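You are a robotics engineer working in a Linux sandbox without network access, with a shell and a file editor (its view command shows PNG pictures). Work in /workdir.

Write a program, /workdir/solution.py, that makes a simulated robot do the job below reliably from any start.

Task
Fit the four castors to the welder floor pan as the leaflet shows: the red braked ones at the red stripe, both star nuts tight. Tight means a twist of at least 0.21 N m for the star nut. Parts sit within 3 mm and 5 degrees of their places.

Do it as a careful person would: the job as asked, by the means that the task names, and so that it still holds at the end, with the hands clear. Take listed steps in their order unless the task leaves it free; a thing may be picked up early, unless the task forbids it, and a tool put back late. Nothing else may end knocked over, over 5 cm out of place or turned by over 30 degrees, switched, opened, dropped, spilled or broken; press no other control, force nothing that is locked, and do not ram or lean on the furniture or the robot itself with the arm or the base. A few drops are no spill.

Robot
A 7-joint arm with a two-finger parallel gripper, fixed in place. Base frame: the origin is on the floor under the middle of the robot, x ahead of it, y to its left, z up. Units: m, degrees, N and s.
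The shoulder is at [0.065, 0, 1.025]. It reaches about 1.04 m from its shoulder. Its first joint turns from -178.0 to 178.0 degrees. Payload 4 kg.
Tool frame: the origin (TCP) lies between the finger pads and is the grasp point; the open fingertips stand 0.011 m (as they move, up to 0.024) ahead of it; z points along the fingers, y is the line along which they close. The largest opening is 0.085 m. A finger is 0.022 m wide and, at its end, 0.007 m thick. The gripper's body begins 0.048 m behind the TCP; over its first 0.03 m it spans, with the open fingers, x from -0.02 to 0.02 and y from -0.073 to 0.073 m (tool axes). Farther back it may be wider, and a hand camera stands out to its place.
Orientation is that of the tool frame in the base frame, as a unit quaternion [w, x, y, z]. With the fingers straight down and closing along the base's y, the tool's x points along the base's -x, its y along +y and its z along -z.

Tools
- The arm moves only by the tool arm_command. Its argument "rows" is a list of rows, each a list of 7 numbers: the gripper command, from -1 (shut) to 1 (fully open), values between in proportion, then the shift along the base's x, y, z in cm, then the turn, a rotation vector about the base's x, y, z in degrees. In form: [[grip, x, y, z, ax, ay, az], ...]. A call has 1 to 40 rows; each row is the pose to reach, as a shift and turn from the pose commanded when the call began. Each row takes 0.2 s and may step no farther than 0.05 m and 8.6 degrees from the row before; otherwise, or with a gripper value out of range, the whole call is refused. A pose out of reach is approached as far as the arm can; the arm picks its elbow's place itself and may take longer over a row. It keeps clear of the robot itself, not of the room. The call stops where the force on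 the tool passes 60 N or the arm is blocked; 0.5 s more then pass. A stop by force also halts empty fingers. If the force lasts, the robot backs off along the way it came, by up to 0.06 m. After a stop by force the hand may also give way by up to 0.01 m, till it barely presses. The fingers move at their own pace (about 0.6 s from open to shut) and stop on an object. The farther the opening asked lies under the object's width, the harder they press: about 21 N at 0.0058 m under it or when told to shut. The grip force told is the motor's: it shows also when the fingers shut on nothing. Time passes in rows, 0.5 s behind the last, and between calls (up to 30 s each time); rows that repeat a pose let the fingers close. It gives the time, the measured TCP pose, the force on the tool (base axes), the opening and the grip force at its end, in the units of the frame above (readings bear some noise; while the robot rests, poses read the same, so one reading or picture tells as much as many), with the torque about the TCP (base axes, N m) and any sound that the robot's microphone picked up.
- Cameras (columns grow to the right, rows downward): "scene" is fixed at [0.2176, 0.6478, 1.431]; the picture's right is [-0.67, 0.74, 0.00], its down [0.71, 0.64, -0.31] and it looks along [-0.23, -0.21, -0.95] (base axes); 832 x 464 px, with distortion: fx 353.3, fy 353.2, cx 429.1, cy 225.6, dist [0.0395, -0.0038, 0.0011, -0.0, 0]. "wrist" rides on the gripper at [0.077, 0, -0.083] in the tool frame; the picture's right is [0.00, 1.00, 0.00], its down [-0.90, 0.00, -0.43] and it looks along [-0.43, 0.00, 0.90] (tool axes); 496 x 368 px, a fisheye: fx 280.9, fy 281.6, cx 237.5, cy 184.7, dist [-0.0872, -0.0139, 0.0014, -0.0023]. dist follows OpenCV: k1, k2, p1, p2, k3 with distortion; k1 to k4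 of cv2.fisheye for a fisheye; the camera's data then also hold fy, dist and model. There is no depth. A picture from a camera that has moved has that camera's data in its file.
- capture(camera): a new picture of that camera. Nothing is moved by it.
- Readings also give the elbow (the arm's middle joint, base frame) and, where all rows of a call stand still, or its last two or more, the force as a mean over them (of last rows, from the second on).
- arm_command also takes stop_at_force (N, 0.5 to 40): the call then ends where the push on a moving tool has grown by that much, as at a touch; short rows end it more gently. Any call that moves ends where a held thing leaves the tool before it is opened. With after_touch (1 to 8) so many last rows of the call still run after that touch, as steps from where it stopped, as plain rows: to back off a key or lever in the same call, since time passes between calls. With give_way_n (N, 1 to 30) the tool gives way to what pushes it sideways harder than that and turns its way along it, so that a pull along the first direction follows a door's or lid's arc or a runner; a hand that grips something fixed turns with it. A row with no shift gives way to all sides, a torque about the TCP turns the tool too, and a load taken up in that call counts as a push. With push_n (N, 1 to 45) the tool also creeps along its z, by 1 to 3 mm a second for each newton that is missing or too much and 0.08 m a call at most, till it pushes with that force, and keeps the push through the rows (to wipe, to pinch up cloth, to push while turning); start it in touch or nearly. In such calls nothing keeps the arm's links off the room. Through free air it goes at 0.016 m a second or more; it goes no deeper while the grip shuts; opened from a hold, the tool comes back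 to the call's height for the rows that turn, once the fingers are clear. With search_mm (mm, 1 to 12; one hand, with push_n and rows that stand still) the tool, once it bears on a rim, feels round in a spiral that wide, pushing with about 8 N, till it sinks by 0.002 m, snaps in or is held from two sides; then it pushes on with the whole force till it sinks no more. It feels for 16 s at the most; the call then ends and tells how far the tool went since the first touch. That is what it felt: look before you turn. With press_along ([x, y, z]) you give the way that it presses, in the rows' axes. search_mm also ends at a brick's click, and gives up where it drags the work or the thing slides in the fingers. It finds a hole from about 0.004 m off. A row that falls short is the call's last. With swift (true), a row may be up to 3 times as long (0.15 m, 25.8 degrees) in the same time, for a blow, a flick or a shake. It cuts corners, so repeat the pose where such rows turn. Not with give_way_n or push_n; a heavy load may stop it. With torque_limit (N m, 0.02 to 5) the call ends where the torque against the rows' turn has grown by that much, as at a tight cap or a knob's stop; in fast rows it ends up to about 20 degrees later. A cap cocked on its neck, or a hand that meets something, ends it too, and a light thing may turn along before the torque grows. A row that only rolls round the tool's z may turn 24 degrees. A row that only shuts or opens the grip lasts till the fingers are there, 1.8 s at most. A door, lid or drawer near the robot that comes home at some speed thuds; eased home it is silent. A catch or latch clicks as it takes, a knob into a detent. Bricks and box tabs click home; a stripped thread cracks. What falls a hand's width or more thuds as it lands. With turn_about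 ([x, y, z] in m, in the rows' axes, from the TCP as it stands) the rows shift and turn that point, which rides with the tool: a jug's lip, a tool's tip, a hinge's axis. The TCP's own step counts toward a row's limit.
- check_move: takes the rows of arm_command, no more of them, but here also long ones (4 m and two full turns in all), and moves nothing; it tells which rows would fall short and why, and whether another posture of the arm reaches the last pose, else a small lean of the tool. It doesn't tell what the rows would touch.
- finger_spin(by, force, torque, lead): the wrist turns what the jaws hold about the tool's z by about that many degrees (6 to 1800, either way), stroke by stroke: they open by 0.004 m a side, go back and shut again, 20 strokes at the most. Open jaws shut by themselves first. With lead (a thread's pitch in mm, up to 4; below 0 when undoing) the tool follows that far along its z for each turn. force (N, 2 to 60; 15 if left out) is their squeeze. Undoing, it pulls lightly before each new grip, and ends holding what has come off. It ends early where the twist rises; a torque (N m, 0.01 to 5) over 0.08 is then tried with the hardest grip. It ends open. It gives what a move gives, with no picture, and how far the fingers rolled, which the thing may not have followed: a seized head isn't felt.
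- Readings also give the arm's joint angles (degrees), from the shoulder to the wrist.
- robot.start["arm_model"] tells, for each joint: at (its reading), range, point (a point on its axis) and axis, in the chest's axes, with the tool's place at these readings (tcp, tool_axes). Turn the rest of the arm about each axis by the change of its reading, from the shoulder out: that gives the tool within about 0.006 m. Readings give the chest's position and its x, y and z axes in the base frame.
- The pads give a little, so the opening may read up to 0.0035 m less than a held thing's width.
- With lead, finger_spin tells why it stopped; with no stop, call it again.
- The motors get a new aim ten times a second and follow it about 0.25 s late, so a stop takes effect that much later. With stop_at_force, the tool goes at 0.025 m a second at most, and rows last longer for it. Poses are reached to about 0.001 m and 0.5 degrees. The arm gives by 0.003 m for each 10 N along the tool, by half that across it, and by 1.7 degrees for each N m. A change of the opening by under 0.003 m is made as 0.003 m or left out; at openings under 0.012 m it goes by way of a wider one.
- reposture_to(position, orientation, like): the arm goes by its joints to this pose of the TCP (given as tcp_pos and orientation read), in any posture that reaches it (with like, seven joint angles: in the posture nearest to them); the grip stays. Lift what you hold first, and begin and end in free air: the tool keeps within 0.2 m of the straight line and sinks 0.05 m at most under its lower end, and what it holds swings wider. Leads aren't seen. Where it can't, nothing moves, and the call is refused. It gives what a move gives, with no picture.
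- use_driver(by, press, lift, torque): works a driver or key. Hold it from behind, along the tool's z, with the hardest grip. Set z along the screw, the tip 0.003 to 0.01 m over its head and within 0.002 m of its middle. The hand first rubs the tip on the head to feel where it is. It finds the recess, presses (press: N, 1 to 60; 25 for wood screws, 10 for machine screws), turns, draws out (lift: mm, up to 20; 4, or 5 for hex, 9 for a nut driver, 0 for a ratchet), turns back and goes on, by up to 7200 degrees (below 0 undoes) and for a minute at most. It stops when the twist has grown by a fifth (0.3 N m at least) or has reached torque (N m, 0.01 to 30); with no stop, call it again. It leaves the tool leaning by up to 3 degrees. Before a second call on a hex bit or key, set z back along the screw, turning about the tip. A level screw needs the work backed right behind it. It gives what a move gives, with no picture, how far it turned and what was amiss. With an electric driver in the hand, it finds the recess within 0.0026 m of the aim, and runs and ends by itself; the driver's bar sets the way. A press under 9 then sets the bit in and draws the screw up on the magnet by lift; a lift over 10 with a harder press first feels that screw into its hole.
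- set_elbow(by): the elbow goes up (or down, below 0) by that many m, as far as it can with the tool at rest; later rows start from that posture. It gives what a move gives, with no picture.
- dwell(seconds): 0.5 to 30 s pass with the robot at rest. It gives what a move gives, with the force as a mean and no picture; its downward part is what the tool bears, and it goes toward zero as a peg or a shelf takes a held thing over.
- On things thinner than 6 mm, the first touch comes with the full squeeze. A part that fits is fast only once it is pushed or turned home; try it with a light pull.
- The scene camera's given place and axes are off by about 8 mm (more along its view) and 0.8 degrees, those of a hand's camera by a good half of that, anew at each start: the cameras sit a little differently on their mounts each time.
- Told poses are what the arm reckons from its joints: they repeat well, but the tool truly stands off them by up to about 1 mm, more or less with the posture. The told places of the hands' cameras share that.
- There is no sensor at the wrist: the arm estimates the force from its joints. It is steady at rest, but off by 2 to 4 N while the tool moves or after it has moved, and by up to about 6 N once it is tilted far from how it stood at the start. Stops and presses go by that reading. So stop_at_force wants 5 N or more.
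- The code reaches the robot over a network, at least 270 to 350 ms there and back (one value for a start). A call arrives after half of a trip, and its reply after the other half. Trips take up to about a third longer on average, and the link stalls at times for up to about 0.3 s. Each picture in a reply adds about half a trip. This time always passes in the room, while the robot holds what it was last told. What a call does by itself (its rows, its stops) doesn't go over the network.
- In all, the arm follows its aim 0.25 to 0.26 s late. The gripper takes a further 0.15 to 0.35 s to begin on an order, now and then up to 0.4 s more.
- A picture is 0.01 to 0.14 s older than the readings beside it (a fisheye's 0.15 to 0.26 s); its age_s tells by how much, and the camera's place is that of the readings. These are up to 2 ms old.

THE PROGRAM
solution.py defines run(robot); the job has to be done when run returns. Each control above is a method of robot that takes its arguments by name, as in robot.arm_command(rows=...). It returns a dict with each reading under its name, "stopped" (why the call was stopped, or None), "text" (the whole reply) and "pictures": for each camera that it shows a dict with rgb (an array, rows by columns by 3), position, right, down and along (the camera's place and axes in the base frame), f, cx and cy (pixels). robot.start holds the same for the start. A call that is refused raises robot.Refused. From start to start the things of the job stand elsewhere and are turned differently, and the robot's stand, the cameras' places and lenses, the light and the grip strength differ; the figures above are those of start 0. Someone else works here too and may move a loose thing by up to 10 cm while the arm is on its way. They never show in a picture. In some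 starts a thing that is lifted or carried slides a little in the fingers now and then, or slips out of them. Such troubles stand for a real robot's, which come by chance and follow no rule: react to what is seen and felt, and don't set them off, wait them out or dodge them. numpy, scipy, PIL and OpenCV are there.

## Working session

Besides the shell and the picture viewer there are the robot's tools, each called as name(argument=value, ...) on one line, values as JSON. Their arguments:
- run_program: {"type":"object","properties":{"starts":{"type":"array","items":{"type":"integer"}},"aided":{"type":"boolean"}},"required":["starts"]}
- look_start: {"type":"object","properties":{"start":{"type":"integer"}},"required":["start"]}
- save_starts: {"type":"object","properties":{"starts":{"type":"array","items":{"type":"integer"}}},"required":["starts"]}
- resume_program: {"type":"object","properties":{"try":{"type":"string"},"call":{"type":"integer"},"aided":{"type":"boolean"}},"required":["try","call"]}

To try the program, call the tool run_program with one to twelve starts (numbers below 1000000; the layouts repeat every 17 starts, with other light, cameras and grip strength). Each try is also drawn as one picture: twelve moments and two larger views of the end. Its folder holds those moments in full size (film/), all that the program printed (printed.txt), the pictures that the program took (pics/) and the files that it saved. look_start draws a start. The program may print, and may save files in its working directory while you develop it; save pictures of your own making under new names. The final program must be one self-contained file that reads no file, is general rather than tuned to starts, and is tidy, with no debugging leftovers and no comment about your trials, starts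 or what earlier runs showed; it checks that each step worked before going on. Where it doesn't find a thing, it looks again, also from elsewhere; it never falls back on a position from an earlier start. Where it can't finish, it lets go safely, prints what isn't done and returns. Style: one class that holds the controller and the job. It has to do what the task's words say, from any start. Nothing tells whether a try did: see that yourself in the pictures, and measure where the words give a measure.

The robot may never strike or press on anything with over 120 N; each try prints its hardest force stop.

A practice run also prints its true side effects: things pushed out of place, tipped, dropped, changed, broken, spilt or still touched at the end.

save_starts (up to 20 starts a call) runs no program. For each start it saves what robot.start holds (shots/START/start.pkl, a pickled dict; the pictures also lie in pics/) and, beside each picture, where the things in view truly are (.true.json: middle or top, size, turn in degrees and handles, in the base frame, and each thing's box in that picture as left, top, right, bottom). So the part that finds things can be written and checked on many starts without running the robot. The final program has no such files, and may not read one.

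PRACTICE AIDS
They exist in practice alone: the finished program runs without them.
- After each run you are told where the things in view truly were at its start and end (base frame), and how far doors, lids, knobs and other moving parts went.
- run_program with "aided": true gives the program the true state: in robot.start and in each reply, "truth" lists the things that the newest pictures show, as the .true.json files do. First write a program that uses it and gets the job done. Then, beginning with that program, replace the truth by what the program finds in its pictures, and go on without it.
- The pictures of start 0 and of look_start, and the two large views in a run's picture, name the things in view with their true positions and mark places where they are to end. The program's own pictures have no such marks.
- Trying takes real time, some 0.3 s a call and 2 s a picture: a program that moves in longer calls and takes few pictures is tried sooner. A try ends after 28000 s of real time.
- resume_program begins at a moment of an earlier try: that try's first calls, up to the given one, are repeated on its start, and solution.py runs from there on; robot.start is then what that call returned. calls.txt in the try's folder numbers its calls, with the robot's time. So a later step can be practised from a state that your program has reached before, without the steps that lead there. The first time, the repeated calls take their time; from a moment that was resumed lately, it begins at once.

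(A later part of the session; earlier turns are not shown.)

```bash
cd /workdir && wc -l src/*.py && cat src/a_head.py
```

```text
  603 src/a_head.py
  234 src/b_ctrl.py
  490 src/c_job.py
   59 src/z_dev.py
   82 src/z_exp.py
 1468 total
"""Fits four castors to the welder floor pan, in the order of the leaflet.

Braked castors (at the red stripe), plain castors, clamp bars, washers, star nuts.
Things are found by matching solid models to colour maps and measured by fitting their
edges in the wrist camera, whose mount is first calibrated on the pan's markings.
Lengths are in m (shapes of parts in mm), angles in degrees, poses are 4 x 4 matrices.
"""
import itertools
from types import SimpleNamespace

import cv2
import numpy as np
from scipy import ndimage
from scipy.optimize import least_squares
from scipy.spatial.transform import Rotation

MM = 0.001
UP = np.array([0.0, 0.0, 1.0])

SHOULDER = np.array([0.065, 0.0, 1.025])
HAND_LENGTH = 0.3095                    # wrist centre to TCP
UPPER_ARM, FOREARM = 0.421, 0.314
WRIST_RANGE = (0.265, 0.722)            # usable distance of the wrist from the shoulder
LEAST_BEND = 10                         # of the wrist, which may flip over when it is straight
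CAMERA_IN_TOOL = np.array([0.077, 0.0, -0.083])
CAMERA_AXES = Rotation.from_euler("zy", [90, -25.5], degrees=True).as_matrix().T
FULL_OPENING = 0.085
BENCH_GUESS = 0.73                      # replaced by the measured height
CELL = 0.005                            # of the bench map, which spans the arm's reach
MAP_HALF = 1.1

PAN_TOP, STUD_TOP = 0.020, 0.053        # above the pan's foot
STUD_X, SEAT_Y = 0.090, 0.066           # the stripe is at the pan's -x end
PLATE, BOSS, WASHER, NUT = 0.0025, 0.017, 0.002, 0.013
REST_TOP, REST_SPAN = 0.015, 0.029
PIN = 0.006
PITCH, THREAD = 0.00125, 0.0075         # of the studs; a nut runs down by the thread's length

CASTORS = ("braked castor", "plain castor")
ORDER = CASTORS + ("clamp bar", "washer", "star nut")
WIDTHS = {"clamp bar": 0.026, "washer": 0.024, "star nut": 0.0275}
PLAY = 0.016                            # extra opening with which the fingers pass a part
NUT_PLAY = 0.012                        # the same between two strokes on a nut
HOVER = 0.055                           # height over a grasp from which the part is measured
TURN_STEP = 7.5                         # the most that the hand turns in a row
SWEEP = 45                              # of a stroke on a nut; longer ones drag the pan along
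TIGHT = 0.21                            # N m
BAR_DRAG = 2.0                          # tightening drags a bar round by about this much
RUN_DOWN, MOST_STROKES = 46, 86         # strokes on a nut before it can be tight, and in all
CRUISE = 0.10                           # a height over the bench that clears all the parts
MOST_SETBACKS = 12


# ---------------------------------------------------------------- geometry

def frame(position=(0, 0, 0), yaw=0.0, pitch=0.0, roll=0.0):
    pose = np.eye(4)
    pose[:3, :3] = Rotation.from_euler("ZYX", [yaw, pitch, roll], degrees=True).as_matrix()
    pose[:3, 3] = position
    return pose


def tool_frame(position, heading, lean=0.0):
    """Fingers down, camera behind the heading; lean tips the wrist towards the heading."""
    return frame(position, heading, 180.0 + lean)


def shifted(pose, by):
    return frame(by) @ pose


def place(pose, points):
    return points @ pose[:3, :3].T + pose[:3, 3]


def yaw_of(pose):
    return np.degrees(np.arctan2(-pose[0, 1], pose[1, 1]))


def lean_of(tool):
    return np.degrees(np.arctan2(tool[2, 0], -tool[2, 2]))


def tilt_of(pose):
    return np.degrees(np.arccos(np.clip(pose[2, 2], -1, 1)))


def wrap(angle, period=360.0):
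    return (angle + period / 2) % period - period / 2


def direction(angle):
    return np.array([np.cos(np.radians(angle)), np.sin(np.radians(angle)), 0.0])


def azimuth(position):
    return np.degrees(np.arctan2(position[1] - SHOULDER[1], position[0] - SHOULDER[0]))


def radius(position):
    return np.hypot(position[0] - SHOULDER[0], position[1] - SHOULDER[1])


def apart(one, other):
    return np.linalg.norm(one[:2, 3] - other[:2, 3])


def ramp(value, zero, one):
    return np.clip((value - zero) / (one - zero), 0, 1)


def fingertip(opening):
    """How far the fingertips stand ahead of the TCP."""
    return 0.057 * np.sqrt(1 - (opening / 0.114 - 0.103) ** 2) - 0.0327


# ---------------------------------------------------------------- shapes (given in mm)

def box(xs, ys, zs):
    return np.array(list(itertools.product(xs, ys, zs)), float) * MM


def lattice(xs, ys, zs, step=8):
    return box(*(np.linspace(a, b, int(np.ceil((b - a) / step)) + 1) for a, b in (xs, ys, zs)))


def drum(size, zs, x=0, y=0):
    turn = np.radians(np.arange(0, 360, 18))
    return np.array([(x + size * np.cos(a), y + size * np.sin(a), z) for a in turn for z in zs]) * MM


def axle_drum(size, ys):
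    return drum(size, ys, 14, 41)[:, [0, 2, 1]]


def rim(size, zs, x=0, y=0, inward=False, count=32):
    """Edge samples round a circle: x, y, outward normal, lower and upper height."""
    turn = np.arange(count) * 2 * np.pi / count
    sign = -1 if inward else 1
    return np.array([((x + size * np.cos(a)) * MM, (y + size * np.sin(a)) * MM,
                      sign * np.cos(a), sign * np.sin(a), zs[0] * MM, zs[1] * MM) for a in turn])


def border(xs, ys, zs, step, corner):
    """Edge samples along a rectangle, without its corners."""
    def along(a, b):
        count = max(1, int((b - a - 2 * corner) / step))
        return a + corner + (np.arange(count) + 0.5) * (b - a - 2 * corner) / count
    rows = [(x, y, 0, n) for y, n in zip(ys, (-1, 1)) for x in along(*xs)]
    rows += [(x, y, n, 0) for x, n in zip(xs, (-1, 1)) for y in along(*ys)]
    return np.array([(x * MM, y * MM, nx, ny, zs[0] * MM, zs[1] * MM) for x, y, nx, ny in rows])


def castor_model(body, tyre, pedal):
    """x runs along the trail, from the middle of the plate's underside."""
    corners = list(itertools.product((-20, 20), repeat=2))
    plate = np.vstack([drum(5, (0, PLATE / MM), x, y) for x, y in corners])
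    pieces = [(body, plate), (body, drum(18, (3, 11)))]
    pieces += [(body, box((20, 48), (-9.5, 9.5), (10, 13)))] * pedal
    legs = [np.vstack([box((-12, 14), ys, (11,)), axle_drum(7, ys)]) for ys in ((-14, -11), (11, 14))]
    pieces += [("any", leg) for leg in legs]
    pieces += [(tyre, np.vstack([axle_drum(23.5, (-10, 10)), axle_drum(25, (-4, 4))]))]
    for side, leg in zip((-1, 1), legs):
        pieces += [("any", axle_drum(15, (10 * side,)), (0, side, 0)), ("any", leg, (0, side, 0))]
    edges = [border((-25, 25), (-25, 25), (0, PLATE / MM), 1.2, 5)]
    edges += [rim(3, (0, PLATE / MM), x, y, inward=True, count=14) for x, y in corners]
    edges += [rim(5, (0, PLATE / MM), x, y, count=24)[[k + 2, k + 3, k + 4]]
              for (x, y), k in zip(corners, (12, 6, 18, 0))]
    return SimpleNamespace(pieces=pieces, edges=np.vstack(edges), key=tyre, heart=(0.014, 0, 0.041), key_z=0.048,
                           blob=0.018, period=360, height=0.066, screens=slice(1, None),
                           rests=[(0, 0), (69, 0), (-108, 0), (0, 98), (0, -98)])


def all_models():
    """Each model has coloured convex pieces in the order of drawing, edge samples, a key colour (in a blob of
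    a certain size, at key_z), a heart, the period of its turn, the pieces that may screen its edges, and the
    pitch and roll of the ways in which it may come to rest."""
    stripe, slot_x = ((-57.95, -34.92), (-95.07, 95.07)), (-9.2, 46.48)
    slots = [(slot_x, (13.34 * k - 0.94, 13.34 * k + 3.62)) for k in range(-4, 5)]
    top = (PAN_TOP / MM,) * 2
    pan = SimpleNamespace(
        pieces=[("grey", box((-130, 130), (-100, 100), (0, top[0]))), ("red", box(*stripe, top))]
        + [("any", box(slot_x, (-55, 58), top))]
        + [("any", drum(4, (top[0], STUD_TOP / MM), x)) for x in (-STUD_X / MM, STUD_X / MM)],
        edges=np.vstack([border((-130, 130), (-100, 100), (0, top[0]), 6, 3), border(*stripe, top, 4, 2)]
                        + [border(*slot, top, 7, 2) for slot in slots]),
        key="red", heart=(0, 0, PAN_TOP), key_z=PAN_TOP, blob=0.02, period=360, height=PAN_TOP, screens=slice(3, 5))
    bar = SimpleNamespace(
        pieces=[("yellow", box((-45.5, 45.5), (-11, 11), (0, 4))), ("yellow", drum(13, (0, 17))),
                ("dark", drum(3.6, (17,)))],
        edges=np.vstack([border((-45.5, 45.5), (-11, 11), (0, 4), 1.5, 1), rim(4.3, (17, 17), inward=True),
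                         rim(13, (17, 17))]),
        key="yellow", heart=(0, 0, 0.0085), key_z=0.008, blob=0.022, period=180, height=BOSS, screens=slice(1, 2),
        rests=[(0, 0), (0, 85), (162, 0)])
    rest = SimpleNamespace(
        pieces=[("wood", box((-50, 50), (-22, 22), (0, 5)))]
        + [("wood", box((x - 6, x + 6), (-22, 22), (5, 15))) for x in (-29, 29)]
        + [("any", drum(13, (16,), x)) for x in (-29, 29)],
        edges=border((-50, 50), (-22, 22), (0, 5), 2, 1),
        key="wood", heart=(0, 0, 0.006), key_z=0.006, blob=0.03, period=180, height=REST_TOP, screens=slice(0))
    washer = SimpleNamespace(
        pieces=[("steel", drum(12, (0, 2))), ("open", drum(3.8, (1,)))],
        edges=np.vstack([rim(12, (0, 2), count=64), rim(4.4, (0, 2), inward=True, count=24)]),
        key="steel", heart=(0, 0, 0.001), key_z=0.002, blob=0.018, period=0, height=WASHER, screens=slice(0),
        rests=[(0, 0)])
    nut = SimpleNamespace(
        pieces=[("dark", drum(13.4, (0, 13))), ("brass", drum(6.3, (13,)), UP), ("any", drum(4.6, (13,)), UP)],
        edges=np.vstack([rim(6.35, (13, 13), count=40), rim(4.1, (13, 13), inward=True, count=24)]),
        key="knob", heart=(0, 0, 0.0065), key_z=0.011, blob=0.022, period=0, height=NUT, screens=slice(0),
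        rests=[(0, 0), (0, 90)])
    return {"pan": pan, "braked castor": castor_model("grey", "red", True),
            "plain castor": castor_model("dark", "dark", False), "clamp bar": bar,
            "washer rest": rest, "washer": washer, "star nut": nut}


MODELS = all_models()


def hand_boxes(opening):
    """The hand as boxes (x, y and z ranges in the tool frame, mm), the finger pads first."""
    half, tip = opening / MM / 2, fingertip(opening) / MM
    boxes = []
    for side in (-1, 1):
        boxes.insert(0, ((-11, 11), sorted((side * half, side * (half + 8))), (tip - 38, tip)))
        boxes.append(((-11, 11), sorted((side * half, side * (half + 15))), (tip - 40, tip - 18)))
        boxes.append(((-19, 19), sorted((side * half, side * (half + 33))), (-75, tip - 36)))
    return boxes + [((-20, 20), (-45, 45), (-78, -48))]


def hand_points(opening):
    upper = [((-58, 40), (-40, 40), (-115, -75)), ((62, 98), (-22, 22), (-105, -75)),
             ((-45, 80), (-45, 45), (-160, -125)), ((-65, 65), (-65, 65), (-370, -220))]
    return np.vstack([lattice(*b) for b in hand_boxes(opening)] + [lattice(*b, step=22) for b in upper])


# ---------------------------------------------------------------- pictures

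def project(view, points):
    """Pixel places of points in the base frame."""
    seen = (points - view.position) @ view.axes.T
    x, y, z = seen[..., 0], seen[..., 1], seen[..., 2]
    k = view.dist
    if view.fisheye:
        r = np.hypot(x, y) + 1e-12
        angle = np.minimum(np.arctan2(r, z), 1.3)
        scale = angle * np.polyval([k[3], k[2], k[1], k[0], 1], angle ** 2) / r
        x, y = x * scale, y * scale
    else:
        x, y = np.clip(x / np.maximum(z, 1e-3), -2.2, 2.2), np.clip(y / np.maximum(z, 1e-3), -2.2, 2.2)
        r2 = x * x + y * y
        scale = np.polyval([k[4], k[1], k[0], 1], r2)
        x, y = (x * scale + 2 * k[2] * x * y + k[3] * (r2 + 2 * x * x),
                y * scale + k[2] * (r2 + 2 * y * y) + 2 * k[3] * x * y)
    return np.stack([view.focal[0] * x + view.centre[0], view.focal[1] * y + view.centre[1]], -1)


def sample(image, pixels, how=cv2.INTER_LINEAR):
    pixels = pixels.astype(np.float32)
    return cv2.remap(image, pixels[..., 0], pixels[..., 1], how)


def remount(view, mount):
    """Sets the camera's place from its told place and the error of its mount."""
    view.position = view.told_position + mount[:3] @ view.told_axes
    view.axes = Rotation.from_rotvec(mount[3:]).as_matrix() @ view.told_axes


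def clear_pixels(view):
    """1 where the picture shows the room, 0 at the hand and outside the lens."""
    clear = np.ones(view.rgb.shape[:2], np.uint8)
    if view.fisheye:
        rows, columns = np.indices(clear.shape)
        clear[np.hypot(columns - view.centre[0], rows - view.centre[1]) > 0.88 * view.focal[0]] = 0
        for ranges in hand_boxes(view.opening):
            pixels = project(view, place(view.tool, lattice(*ranges)))
            cv2.fillConvexPoly(clear, cv2.convexHull(np.rint(pixels).astype(np.int32)), 0)
    return cv2.erode(clear, np.ones((5, 5), np.uint8), borderValue=0).astype(np.float32)


def bench_colour(rgb):
    """Log colour of the green bench, or None if too little of it shows."""
    r, g, b = np.moveaxis(np.log(cv2.blur(rgb, (3, 3)) + 4.0), -1, 0)
    green = (2 * g - r - b > 0.28) & (g - r > 0.15) & (g - b > -0.05) & (g > 3.7)
    return np.array([np.median(c[green]) for c in (r, g, b)]) if green.mean() > 0.02 else None


def colour_maps(rgb, bench):
    """How well each pixel fits each colour, 0 to 1, with the bench as the reference."""
    logs = np.log(cv2.GaussianBlur(rgb.astype(np.float32), (0, 0), 0.6) + 4) - np.float32(bench + [0.31, 0, 0.13])
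    r, g, b = np.moveaxis(logs, -1, 0)
    green = ramp(g - r, 0.12, 0.2) * ramp(g - b, -0.03, 0.04) * ramp(g - b, 0.5, 0.35) * ramp(g, -1.0, -0.7)
    light = logs.max(-1) - cv2.blur(green * g, (61, 61)) / (cv2.blur(green, (61, 61)) + 0.02)
    dark = ramp(light, -0.3, -0.6) * (1 - green)
    red = ramp(r - g, 0.35, 0.65) * ramp(g - b, 0.7, 0.45)
    yellow = ramp(g - b, 0.45, 0.7) * ramp(r - g, 0.6, 0.4)
    grey = (1 - green) * ramp(light, -0.75, -0.45) * ramp(r - b, 0.25, 0.12)
    wood = ramp(r - b, 0.15, 0.27) * ramp(g - b, 0.6, 0.42) * ramp(r - g, 0.45, 0.3) * ramp(g - b, 0.05, 0.13)
    brass = ramp(r - b, 0.1, 0.35) * ramp(r - g, 0.6, 0.4) * ramp(light, -0.9, -0.6)
    ground = cv2.resize(cv2.medianBlur(cv2.resize(rgb, None, fx=0.25, fy=0.25, interpolation=cv2.INTER_AREA), 27), g.shape[::-1])
    steel = grey * ramp(np.abs(np.log((cv2.blur(rgb, (2, 2)) + 4.0) / (ground + 4.0))).max(-1).astype(np.float32), 0.08, 0.2)
    return {"green": green, "solid": 1 - green, "dark": dark * (1 - red), "red": red, "yellow": yellow, "grey": grey,
            "wood": wood, "brass": brass, "knob": np.maximum(dark * (1 - red), brass), "steel": steel,
            "open": (1 - steel) * ramp(light, -1.2, -0.8)}


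def level_grid(middle, z, cells, step):
    """Points of a level square; the first index runs along y, the second along x."""
    x, y = np.meshgrid(*[np.arange(-cells, cells + 1) * step] * 2)
    return np.stack([middle[0] + x, middle[1] + y, np.full_like(x, z)], -1)


def sharpness(view, points):
    """The weight of a view at these points: pixels per area of a level surface."""
    rays = view.position - points
    return view.focal[0] ** 2 * np.maximum(rays[..., 2], 0) / np.linalg.norm(rays, axis=-1) ** 3


def draw(view, model, pose, middle, cells, step):
    """The model's pieces as the view would show them on a level grid round the middle."""
    canvas = np.zeros((2 * cells + 1,) * 2, np.uint8)
    for number, (_, points, *facing) in enumerate(model.pieces, 1):
        if facing and (pose[:3, :3] @ facing[0]) @ (view.position - pose[:3, 3]) < 0.015:
            continue
        rays = place(pose, points) - view.position
        flat = view.position[:2] + rays[:, :2] * ((middle[2] - view.position[2]) / rays[:, 2:]) - middle[:2]
        outline = cv2.convexHull(np.rint((flat / step + cells) * 16).astype(np.int32))
        cv2.fillConvexPoly(canvas, outline, number, shift=4)
    return canvas


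def match(views, model, poses, span, step):
    """The best of the poses, each shifted by up to span, and how well it fits (up to 1)."""
    names = [piece[0] for piece in model.pieces]
    colours = sorted(set(names) - {"any"})
    slots = np.array([-1] + [colours.index(n) if n != "any" else -1 for n in names])
    middle, slack = np.mean([heart_of(model, pose) for pose in poses], 0), int(round(span / step))
    extent = max(np.hypot(*piece[1][:, :2].T).max() for piece in model.pieces)
    cells = int((1.1 * extent + 0.8 * model.height) / step) + 4
    grid = level_grid(middle, middle[2], cells + slack, step)
    halo = np.ones((2 * max(2, int(0.003 / step)) + 1,) * 2, np.uint8)
    layers = []
    for view in views:
        pixels = project(view, grid)
        clear = sample(view.clear, pixels)
        maps = [sample(view.maps[c], pixels) for c in colours]
        own = np.max([m for c, m in zip(colours, maps) if c in (names[0], model.key) and c != "solid"], 0)
        signed = np.dstack([(2 * m - 1) * clear for m in maps + [1 - own]])
        layers.append((view, signed, clear, sharpness(view, middle)))
    best = (-1.0, poses[0])
    for pose in poses:
        total, seen = 0.0, 0.0
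        for view, signed, clear, weight in layers:
            canvas = draw(view, model, pose, middle, cells, step)
            parts = [slots[canvas] == k for k in range(len(colours))]
            parts.append((cv2.dilate(canvas, halo) > 0) & (canvas == 0))
            shares = np.array([p.sum() for p in parts]) + 1.0
            template = np.dstack(parts).astype(np.float32) / np.float32(np.sqrt(shares) * np.sqrt(shares).sum())
            total = total + weight * cv2.matchTemplate(signed, template, cv2.TM_CCORR)
            seen = seen + weight * cv2.matchTemplate(clear, template.sum(-1), cv2.TM_CCORR)
        scores = total / np.maximum(seen, 0.5 * max(layer[3] for layer in layers))
        row, column = np.unravel_index(np.argmax(scores), scores.shape)
        if scores[row, column] > best[0]:
            best = (float(scores[row, column]), shifted(pose, [(column - slack) * step, (row - slack) * step, 0]))
    return best


def heart_of(model, pose):
    return place(pose, np.array(model.heart))


def foot_of(model, pose):
    return np.vstack(solids(model, pose))[:, 2].min()


def turns_of(pose, angles):
    return [frame(pose[:3, 3], angle) @ shifted(pose, -pose[:3, 3]) for angle in angles]


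def best_views(views, point, count):
    """The views that show the point best."""
    patch = level_grid(point, point[2], 2, 0.012)
    worth = [sample(v.clear, project(v, patch)).mean() ** 3 * sharpness(v, point) for v in views]
    order = np.argsort(worth)[::-1][:count]
    return [views[k] for k in order if worth[k] > 0.15 * max(worth)]


def recognise(views, model, pose, span):
    """Matches a model of unknown turn near a place: coarsely, then finely."""
    step = model.blob / 9 if model.period else 0.001
    if model is MODELS["pan"]:
        step = 0.005
    _, pose = match(views, model, turns_of(pose, np.arange(0, model.period or 1, 10)), span, step)
    return match(views, model, turns_of(pose, np.arange(-8, 9, 2) if model.period else [0]), 3 * step, step / 2)


def identify(views, model, spot, floors):
    """Matches a part that may lie anyhow near a spot: first its ways to rest, then any height and tilt."""
    pieces = [("solid" if colour == "grey" else colour, *rest) for colour, *rest in model.pieces]
    model = SimpleNamespace(**{**vars(model), "pieces": pieces})
    tries = []
    for floor, (pitch, roll) in itertools.product(floors, model.rests):
        pose = frame(spot, 0, pitch, roll) @ frame(np.negative(model.heart))
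        pose = shifted(pose, (floor - foot_of(model, pose)) * UP)
        yaws = range(0, 360, 15) if model.period or roll else [0]
        poses = [frame(spot, yaw) @ shifted(pose, -spot) for yaw in yaws]
        tries.append(match(views, model, poses, 0.03, model.blob / 10))
    score, pose = max(tries, key=lambda entry: entry[0])
    for size in (1, 1, 1, 1, 0.5, 0.5, 0.5, 0.25, 0.25, 0.25):
        heart = heart_of(model, pose)
        steps = np.vstack([np.zeros(4), np.eye(4), -np.eye(4)]) * size * (0.004, 8, 8, 8)
        poses = [frame(heart + rise * UP, *turn) @ shifted(pose, -heart) for rise, *turn in steps]
        score, pose = match(views, model, poses, 0.004, model.blob / 25)
    return score, pose


def edge_points(view, model, pose):
    """The model's edge samples as the view shows them, in the model's frame.

    Of a wall that faces the camera, the upper or the lower edge may show: both are listed, as twins."""
    x, y, nx, ny, low, high = model.edges.T
    eye = place(np.linalg.inv(pose), view.position)
    low = np.where(nx * (eye[0] - x) + ny * (eye[1] - y) > 0, low, high)
    upper, lower, walls = np.c_[x, y, high], np.c_[x, y, low], np.flatnonzero(low < high)
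    numbers = np.r_[np.arange(len(x)), walls]
    return np.vstack([upper, lower[walls]]), np.vstack([lower, upper[walls]]), numbers


def find_edges(view, model, pose, span):
    """For each edge sample, the nearest strong colour step across it, within span pixels."""
    points, twins, numbers = edge_points(view, model, pose)
    normals = np.c_[model.edges[numbers, 2:4], 0 * numbers]
    pixels = project(view, place(pose, points))
    along = project(view, place(pose, points + 1e-4 * np.cross(UP, normals))) - pixels
    along /= np.linalg.norm(along, axis=1, keepdims=True)
    across = np.c_[-along[:, 1], along[:, 0]]
    offsets = np.arange(-span - 1.25, span + 1.3, 0.25)
    line = pixels[:, None] + across[:, None] * offsets[None, :, None]
    profile = sum(sample(view.tones, line + k * along[:, None], cv2.INTER_CUBIC) for k in (-0.8, 0, 0.8)) / 3
    steps = np.linalg.norm(profile[:, 6:] - profile[:, :-6], axis=-1)
    offsets = offsets[3:-3]
    peak = np.argmax((steps * np.exp(-0.5 * (offsets / (1.2 * span)) ** 2))[:, 2:-2], 1) + 2
    before, at, after = (steps[np.arange(len(peak)), peak + k] for k in (-2, 0, 2))
    bend = np.minimum(before - 2 * at + after, -1e-6)
    offset = offsets[peak] + 0.5 * np.clip(0.5 * (before - after) / bend, -1, 1)
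    shown = sample(view.clear, line).min(1) > 0.5
    for screen in solids(model, pose)[model.screens]:
        higher = screen[:, 2].max() - pose[2, 3] > points[:, 2] + 0.002
        for probe in (points + 0.0012 * normals, points + 0.0002 * normals):
            shown &= ~higher | (sample(cover(view, [screen]), project(view, place(pose, probe))[None])[0] < 0.5)
    good = shown & (at > 0.06) & (at >= before) & (at >= after)
    return SimpleNamespace(view=view, points=np.stack([points[good], twins[good]]), across=across[good],
                           pixels=(pixels + across * offset[:, None])[good], weights=ramp(at[good], 0.0, 0.25),
                           numbers=numbers[good], shown=len(set(numbers[shown])))


def edge_errors(found, pose):
    own, twin = ((project(found.view, place(pose, found.points)) - found.pixels) * found.across).sum(-1)
    return np.where(np.abs(own) < np.abs(twin), own, twin) * found.weights


def cover(view, pieces):
    """1 where the view shows any of the given point sets' hulls."""
    canvas = np.zeros(view.rgb.shape[:2], np.uint8)
    for points in pieces:
        cv2.fillConvexPoly(canvas, cv2.convexHull(np.rint(project(view, points)).astype(np.int32)), 1)
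    return canvas.astype(np.float32)


def solids(model, pose):
    return [place(pose, piece[1]) for piece in model.pieces]


def without(view, pieces):
    """The view with these solids blanked out."""
    blank = cv2.dilate(cover(view, pieces), np.ones((5, 5), np.uint8))
    return SimpleNamespace(**{**vars(view), "clear": view.clear * (1 - blank)})


def nudged(pose, change):
    """The pose moved (m) and turned (radians) in its own axes."""
    step = frame(change[:3])
    step[:3, :3] = Rotation.from_rotvec(change[3:]).as_matrix()
    return pose @ step


def fit(views, model, pose, spread, spans=(4, 2.5, 1.5, 1.2)):
    """Fits a model's edges; spread is the doubt about x, y, z (mm) and the three turns (degrees).

    Gives the pose, the share of the edge samples in view that agree with it, and their number."""
    spread = np.r_[np.multiply(spread[:3], MM), np.radians(spread[3:])]
    change = np.zeros(6)
    for span in spans:
        now = nudged(pose, change * spread)
        found = [find_edges(view, model, now, span) for view in views]

        def errors(values):
            tried = nudged(pose, values * spread)
            pixels = np.concatenate([edge_errors(f, tried) for f in found]) / (0.3 * span)
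            return np.r_[0.5 * np.sign(pixels) * np.sqrt(np.log1p(pixels ** 2)), values]
        change = least_squares(errors, change, diff_step=None, x_scale=1.0, max_nfev=25).x
    pose = nudged(pose, change * spread)
    agreeing = sum(len(set(f.numbers[np.abs(edge_errors(f, pose)) < 0.7 * f.weights])) for f in found)
    return pose, agreeing / max(1, sum(f.shown for f in found)), agreeing


def fit_level(view, model, pose, doubt, turn):
    """Fits a part that lies level at a known height; doubt is in mm, turn in degrees."""
    tries = []
    for start in turns_of(pose, (0, -6, 6, -12, 12) if model.period else (0,)):
        tries.append(fit([view], model, start, (doubt, doubt, 0.02, 0.02, 0.02, turn if model.period else 0.02), (2.5, 1.5, 1.2)))
        if tries[-1][1] > 0.65:
            break
    return max(tries, key=lambda entry: entry[2] * (1.2 if entry is tries[0] else 1))


def make_view(picture, opening, mount, bench):
    """A picture with its camera's data, its colour maps and the tool pose that goes with it."""
    u, _, v = np.linalg.svd(np.array([picture["right"], picture["down"], picture["along"]], float))
    view = SimpleNamespace(
        rgb=picture["rgb"], tool=frame(picture["position"]), opening=opening, told_axes=u @ v,
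        told_position=np.array(picture["position"], float), fisheye=picture.get("model") == "fisheye",
        focal=(picture["f"], picture.get("fy", picture["f"])), centre=(picture["cx"], picture["cy"]),
        dist=np.array(picture.get("dist", np.zeros(5)), float))
    view.tool[:3, :3] = view.told_axes.T @ CAMERA_AXES
    view.tool = view.tool @ frame(-CAMERA_IN_TOOL)
    remount(view, mount)
    view.clear = clear_pixels(view)
    view.maps = colour_maps(view.rgb, bench)
    r, g, b = np.moveaxis(np.sqrt((view.rgb + 4.0) / np.exp(bench)), -1, 0)
    view.tones = np.dstack([(r + g + b) / 3, 1.3 * (r - g), 1.3 * (b - g)]).astype(np.float32)
    return view


def bench_grid(z):
    return level_grid(SHOULDER, z, round(MAP_HALF / CELL), CELL)


def cells_of(points):
    """Columns and rows of points in the bench map."""
    return np.rint((points[..., :2] - SHOULDER[:2] + MAP_HALF) / CELL).clip(0, 2 * MAP_HALF / CELL).astype(np.int32)


def at_cells(chart, points):
    cells = cells_of(points)
    return chart[cells[..., 1], cells[..., 0]]


def grown(chart, by):
    size = 2 * round(by / CELL) + 1
    return cv2.dilate(chart, cv2.getStructuringElement(cv2.MORPH_ELLIPSE, (size, size)))


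def relief(pieces):
    """A bench map of the heights of the solids' tops; 0 where there is none."""
    chart = np.zeros((2 * round(MAP_HALF / CELL) + 1,) * 2, np.float32)
    for points in sorted((p for p in pieces if np.ptp(p[:, 2]) > 1e-6), key=lambda p: p[:, 2].max()):
        cv2.fillConvexPoly(chart, cv2.convexHull(cells_of(points)), float(points[:, 2].max()))
    return chart


def bench_colours(views, z):
    """Maps of where some view shows the green bench, its yellow line, and anything at all."""
    pixels = [project(view, bench_grid(z)) for view in views]
    green, yellow = (np.max([sample(v.maps[c] * v.clear, p) for v, p in zip(views, pixels)], 0) > 0.6 for c in ("green", "yellow"))
    return ndimage.binary_opening(green, iterations=2), yellow, np.max([sample(v.clear, p) for v, p in zip(views, pixels)], 0) > 0.9


def bench_plan(green, z):
    """Maps of the bench's top and of what lies past its ends, and the way across it."""
    grid = bench_grid(z)
    labels = ndimage.label(ndimage.binary_dilation(green, iterations=4))[0] * green
    spots = grid[labels == np.argmax(np.bincount(labels[green]))] - SHOULDER

    def near_edge(angle):
        counts, depths = np.histogram(spots @ direction(angle), np.arange(0.05, 0.6, 0.002))
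        steps = ndimage.gaussian_filter1d(counts.astype(float), 2.5, order=1)
        return steps.max(), depths[steps.argmax()], angle
    _, depth, angle = max(map(near_edge, np.arange(0.25, 360, 0.5)))
    across, along = direction(angle), direction(angle + 90)
    lengthwise, (first, last) = (grid - SHOULDER) @ along, np.percentile(spots @ along, [0.5, 99.5])
    ends = (lengthwise < first - 0.005) | (lengthwise > last + 0.005)
    return SimpleNamespace(top=~ends & ((grid - SHOULDER) @ across > depth - 0.005), ends=ends, across=across)


def mosaic(views, colour, z):
    """A colour's map over the whole bench at height z, each view weighted by its sharpness."""
    grid = bench_grid(z)
    total, seen = 0.0, 1e-6
    for view in views:
        pixels = project(view, grid)
        weight = sample(view.clear, pixels) * sharpness(view, grid) ** 2
        total, seen = total + weight * sample(view.maps[colour], pixels), seen + weight
    return grid, (total / seen).astype(np.float32)


def candidates(views, model, z, where, count, doubt=0.0):
    """Places where the model's key colour is densest, less the doubt about each."""
    grid, share = mosaic(views, model.key, z + model.key_z)
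    size = model.blob / CELL
    dense = cv2.GaussianBlur(share, (0, 0), 0.4 * size) - 0.8 * cv2.GaussianBlur(share, (0, 0), 2.0 * size)
    peaks = (dense == ndimage.maximum_filter(dense, 7)) & (dense > 0.15) & where
    order = np.argsort((doubt - dense)[peaks])[:count]
    return [frame([x, y, z]) for x, y, _ in grid[peaks][order]]
```

```bash
cd /workdir && cat src/b_ctrl.py
```

```text
# ---------------------------------------------------------------- the arm's reach

def wrist_of(tool):
    return tool[:3, 3] - HAND_LENGTH * tool[:3, 2]


def stretch(tool):
    return np.linalg.norm(wrist_of(tool) - SHOULDER)


def bend_of(tool):
    """How far the hand is bent down from the line of the forearm, with the elbow up."""
    reach = stretch(tool)
    droop = np.arccos(np.clip((reach ** 2 + FOREARM ** 2 - UPPER_ARM ** 2) / (2 * reach * FOREARM), -1, 1))
    slope = np.arcsin((wrist_of(tool) - SHOULDER)[2] / reach) - droop
    return np.degrees(np.arcsin(tool[:3, 2] @ (np.sin(slope) * direction(azimuth(wrist_of(tool))) - np.cos(slope) * UP)))


def twist_of(tool):
    """About the last joint's angle: 0 with the camera on the far side of the hand."""
    return wrap(yaw_of(tool) - azimuth(wrist_of(tool)) + 180)


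def drawn_in(tool, limit=0.69):
    """The pose, moved along the line from the shoulder until it is well within reach."""
    outward = direction(azimuth(tool[:3, 3]))
    for _ in range(80):
        if stretch(tool) > limit:
            tool = shifted(tool, -0.005 * outward)
        elif stretch(tool) < WRIST_RANGE[0] + 0.03 or bend_of(tool) < LEAST_BEND:
            tool = shifted(tool, 0.005 * outward)
    return tool


def aimed(point, distance, twist, lean):
    """A tool pose from which the wrist camera looks at the point."""
    tool = tool_frame(point, azimuth(point) + twist - 180, lean)
    return drawn_in(tool @ frame(-distance * CAMERA_AXES[2] - CAMERA_IN_TOOL))


def swung(tool, position):
    """The pose taken to another place with the twist of the wrist unchanged."""
    return tool_frame(position, yaw_of(tool) + azimuth(position) - azimuth(tool[:3, 3]), lean_of(tool))


def at_height(pose, z):
    return shifted(pose, (z - pose[2, 3]) * UP)


def grips(name, underneath):
    """Ways to hold a part that has this much room under it, the least leaning first.

    The hand leans only about the line of closing, so that the pads stay flat on the part.
    A castor is held by its fork; held by its tread it swings, which will do for fetching it."""
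    for lean in sorted(range(-45, 46, 5), key=abs):
        for heading in range(0, 360, 90 if name in CASTORS else 15):
            square = heading % 180 == 0
            if name in CASTORS:
                width, steady, cost = (0.030, True, 0) if square else (0.0497, False, 2)
                tool = tool_frame((0.008, 0, 0.0375) if square else (0.014, 0, 0.0445), heading, lean)
                tool = tool @ frame((0, 0, -0.0045))
            else:
                width, steady, cost = WIDTHS[name], True, 0.7 * (name == "clamp bar" and not square)
                lowest = {"clamp bar": 0.002 if square else 0.0055, "star nut": 0.002,
                          "washer": max(-0.006, 0.0004 - underneath)}[name]
                aside = 0.005 * np.clip(lean / 20, -1, 1)
                tool = tool_frame((0, 0, lowest + (0.011 - abs(aside)) * np.sin(np.radians(abs(lean)))), heading, lean)
                tool = tool @ frame((aside, 0, -fingertip(width)))
            yield SimpleNamespace(tool=tool, width=width, steady=steady, cost=cost + (lean / 25) ** 2 + abs(lean) / 25)


def seats(name):
    """Where the two parts of a kind belong, in the pan's frame."""
    if name in CASTORS:
        x = -STUD_X if name == "braked castor" else STUD_X
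        return [frame((x, side * SEAT_Y, PAN_TOP), side * 90) for side in (-1, 1)]
    z = PAN_TOP + PLATE + {"clamp bar": 0, "washer": BOSS, "star nut": BOSS + WASHER}[name]
    return [frame((side * STUD_X, 0, z), 90 + BAR_DRAG) for side in (-1, 1)]


def alike(name, pose):
    """Poses in which the part looks the same."""
    return turns_of(pose, np.arange(0, 360, MODELS[name].period or 15))


def turning_grip(lean):
    """The hold on a star nut that sits on its washer, with the nut in the middle of the pads."""
    slope = np.sin(np.radians(lean))
    return tool_frame((0, 0, 0.002 + 0.003 * slope), 0, lean) @ frame((0.004 * slope, 0, -fingertip(WIDTHS["star nut"])))


class CastorFitter:
    """The controller and the job. A step that does not work raises RuntimeError and is tried again."""

    def __init__(self, robot):
        self.robot = robot
        self.mount = np.zeros(6)                # error of the wrist camera's mount
        self.skew = np.zeros(3)                 # from the tool's told place to that which the camera's implies
        self.bench = BENCH_GUESS
        self.tints = {}
        self.pan = None
        self.calibrated = False
        self.loose, self.fitted, self.misses = [], [], []
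        self.held = None
        self.on_rest = 2                        # washers
        self.top = self.bare = self.strange = None
        self.note(robot.start)
        self.width = self.opening

    # ------------------------------------------------------------ moving

    def note(self, reply):
        self.reply = reply
        w, x, y, z = reply["orientation"]
        self.tool = frame(reply["tcp_pos"] + self.skew)
        self.tool[:3, :3] = Rotation.from_quat([x, y, z, w]).as_matrix()
        self.opening = reply["opening"]

    def send(self, poses, widths=None, **options):
        rows = []
        for pose, width in zip(poses, widths or itertools.repeat(self.width)):
            grip = np.clip(2 * width / FULL_OPENING - 1, -1, 1)
            turn = Rotation.from_matrix(pose[:3, :3] @ self.tool[:3, :3].T).as_rotvec(degrees=True)
            rows.append(np.r_[grip, 100 * (pose[:3, 3] - self.tool[:3, 3]), turn].tolist())
        self.note(self.robot.arm_command(rows=rows, **options))

    def turn_to(self, target):
        """The turn about the vertical that takes the hand to the target within the wrist's range."""
        joint = self.reply["joint angles"][6]
        now = joint + wrap(twist_of(self.tool) - joint)
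        change = twist_of(target) - now
        if abs(wrap(change)) < 30:
            change = wrap(change)
        return change + wrap(azimuth(wrist_of(target)) - azimuth(wrist_of(self.tool)))

    def line(self, target, turn, pace):
        start, lean = self.tool[:3, 3], lean_of(self.tool)
        shift, tip = target[:3, 3] - start, lean_of(target) - lean
        count = int(np.ceil(max(np.linalg.norm(shift) / pace, np.hypot(turn, tip) / TURN_STEP, 1)))
        return [tool_frame(start + shift * k, yaw_of(self.tool) + turn * k, lean + tip * k)
                for k in np.arange(1, count + 1) / count]

    def move(self, target, pace=0.04, rest=0, **options):
        """A straight move; pace is the step per row, rest the number of still rows at its end."""
        while True:
            turn = self.turn_to(target)
            poses = self.line(target, turn, pace)
            poses += [target] * rest
            count = 6 if np.hypot(turn, lean_of(target) - lean_of(self.tool)) > 7 * TURN_STEP else 40
            self.send(poses[:count], **options)
            aim = poses[:count][-1]
            if self.reply["stopped"] or np.linalg.norm(aim[:3, 3] - self.tool[:3, 3]) > 0.008:
                return False
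            if abs(wrap(yaw_of(aim) - yaw_of(self.tool))) > 4:
                return False
            if count >= len(poses):
                return True
            self.raise_elbow()

    def raise_elbow(self):
        """Long turns swing the elbow sideways, towards the wall; this brings it back up."""
        side = direction(azimuth(wrist_of(self.tool)) + 90)
        if abs((np.array(self.reply["elbow"]) - SHOULDER) @ side) > 0.06:
            self.note(self.robot.set_elbow(by=0.3))

    def settle(self, target, tolerance=0.00025):
        for _ in range(3):
            if np.linalg.norm(target[:3, 3] - self.tool[:3, 3]) < tolerance:
                break
            self.move(target, rest=1)

    def jaws(self, width):
        self.width = width
        self.send([self.tool])

    # ------------------------------------------------------------ looking

    def view_of(self, camera, picture):
        tint = bench_colour(picture["rgb"])
        if tint is not None or camera not in self.tints:
            self.tints[camera] = tint if tint is not None else np.log([80.0, 115.0, 100.0])
        mount = self.mount if camera == "wrist" else np.zeros(6)
        return make_view(picture, self.opening, mount, self.tints[camera])

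    def look(self):
        reply = self.robot.capture(camera="wrist")
        view = self.view_of("wrist", reply["pictures"]["wrist"])
        self.skew = view.tool[:3, 3] - reply.get("tcp_pos", self.reply["tcp_pos"])
        self.tool = view.tool
        return view

    def past_hand(self, view):
        """The view without the part that is held."""
        return without(view, solids(MODELS[self.held.name], view.tool @ self.held.hold)) if self.held else view

    def look_from(self, tool):
        self.move(tool, rest=1)
        self.raise_elbow()
        return self.past_hand(self.look())

    def spot_pan(self, views):
        distance = np.linalg.norm(bench_grid(0)[..., :2] - SHOULDER[:2], axis=-1)
        for guess in candidates(views, MODELS["pan"], self.bench, (distance > 0.25) & (distance < 0.95), 10):
            score, pose = recognise(best_views(views, guess[:3, 3], 2), MODELS["pan"], guess, 0.12)
            if score > 0.72:
                return pose
        return None

    def calibrate(self, views):
        """Finds the wrist camera's mounting error and the pan's pose from several views of the pan."""
        model, found = MODELS["pan"], []
        for view in views:
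            score, pose = recognise([view], model, self.pan, 0.035)
            pose, share, _ = fit([view], model, pose, (5, 5, 8, 1, 1, 2), spans=(4, 3, 2, 1.5))
            if score > 0.6 and share > 0.6:
                found.append(find_edges(view, model, pose, 1.5))
        if len(found) < 3:
            raise RuntimeError("the pan was not seen well enough to calibrate the camera")

        def errors(values):
            pose = frame(values[6:9], np.degrees(values[9]))
            for f in found:
                remount(f.view, values[:6])
            return np.concatenate([edge_errors(f, pose) for f in found] + [values[:6] / 0.01])
        values = np.r_[self.mount, self.pan[:3, 3], np.radians(yaw_of(self.pan))]
        for scale in (5.0, 0.5):
            values = least_squares(errors, values, loss="soft_l1", f_scale=scale, x_scale=1e-3).x
        self.mount, self.pan, self.bench = values[:6], frame(values[6:9], np.degrees(values[9])), values[8]
        for view in views:
            remount(view, self.mount)
            view.clear = clear_pixels(view)
```

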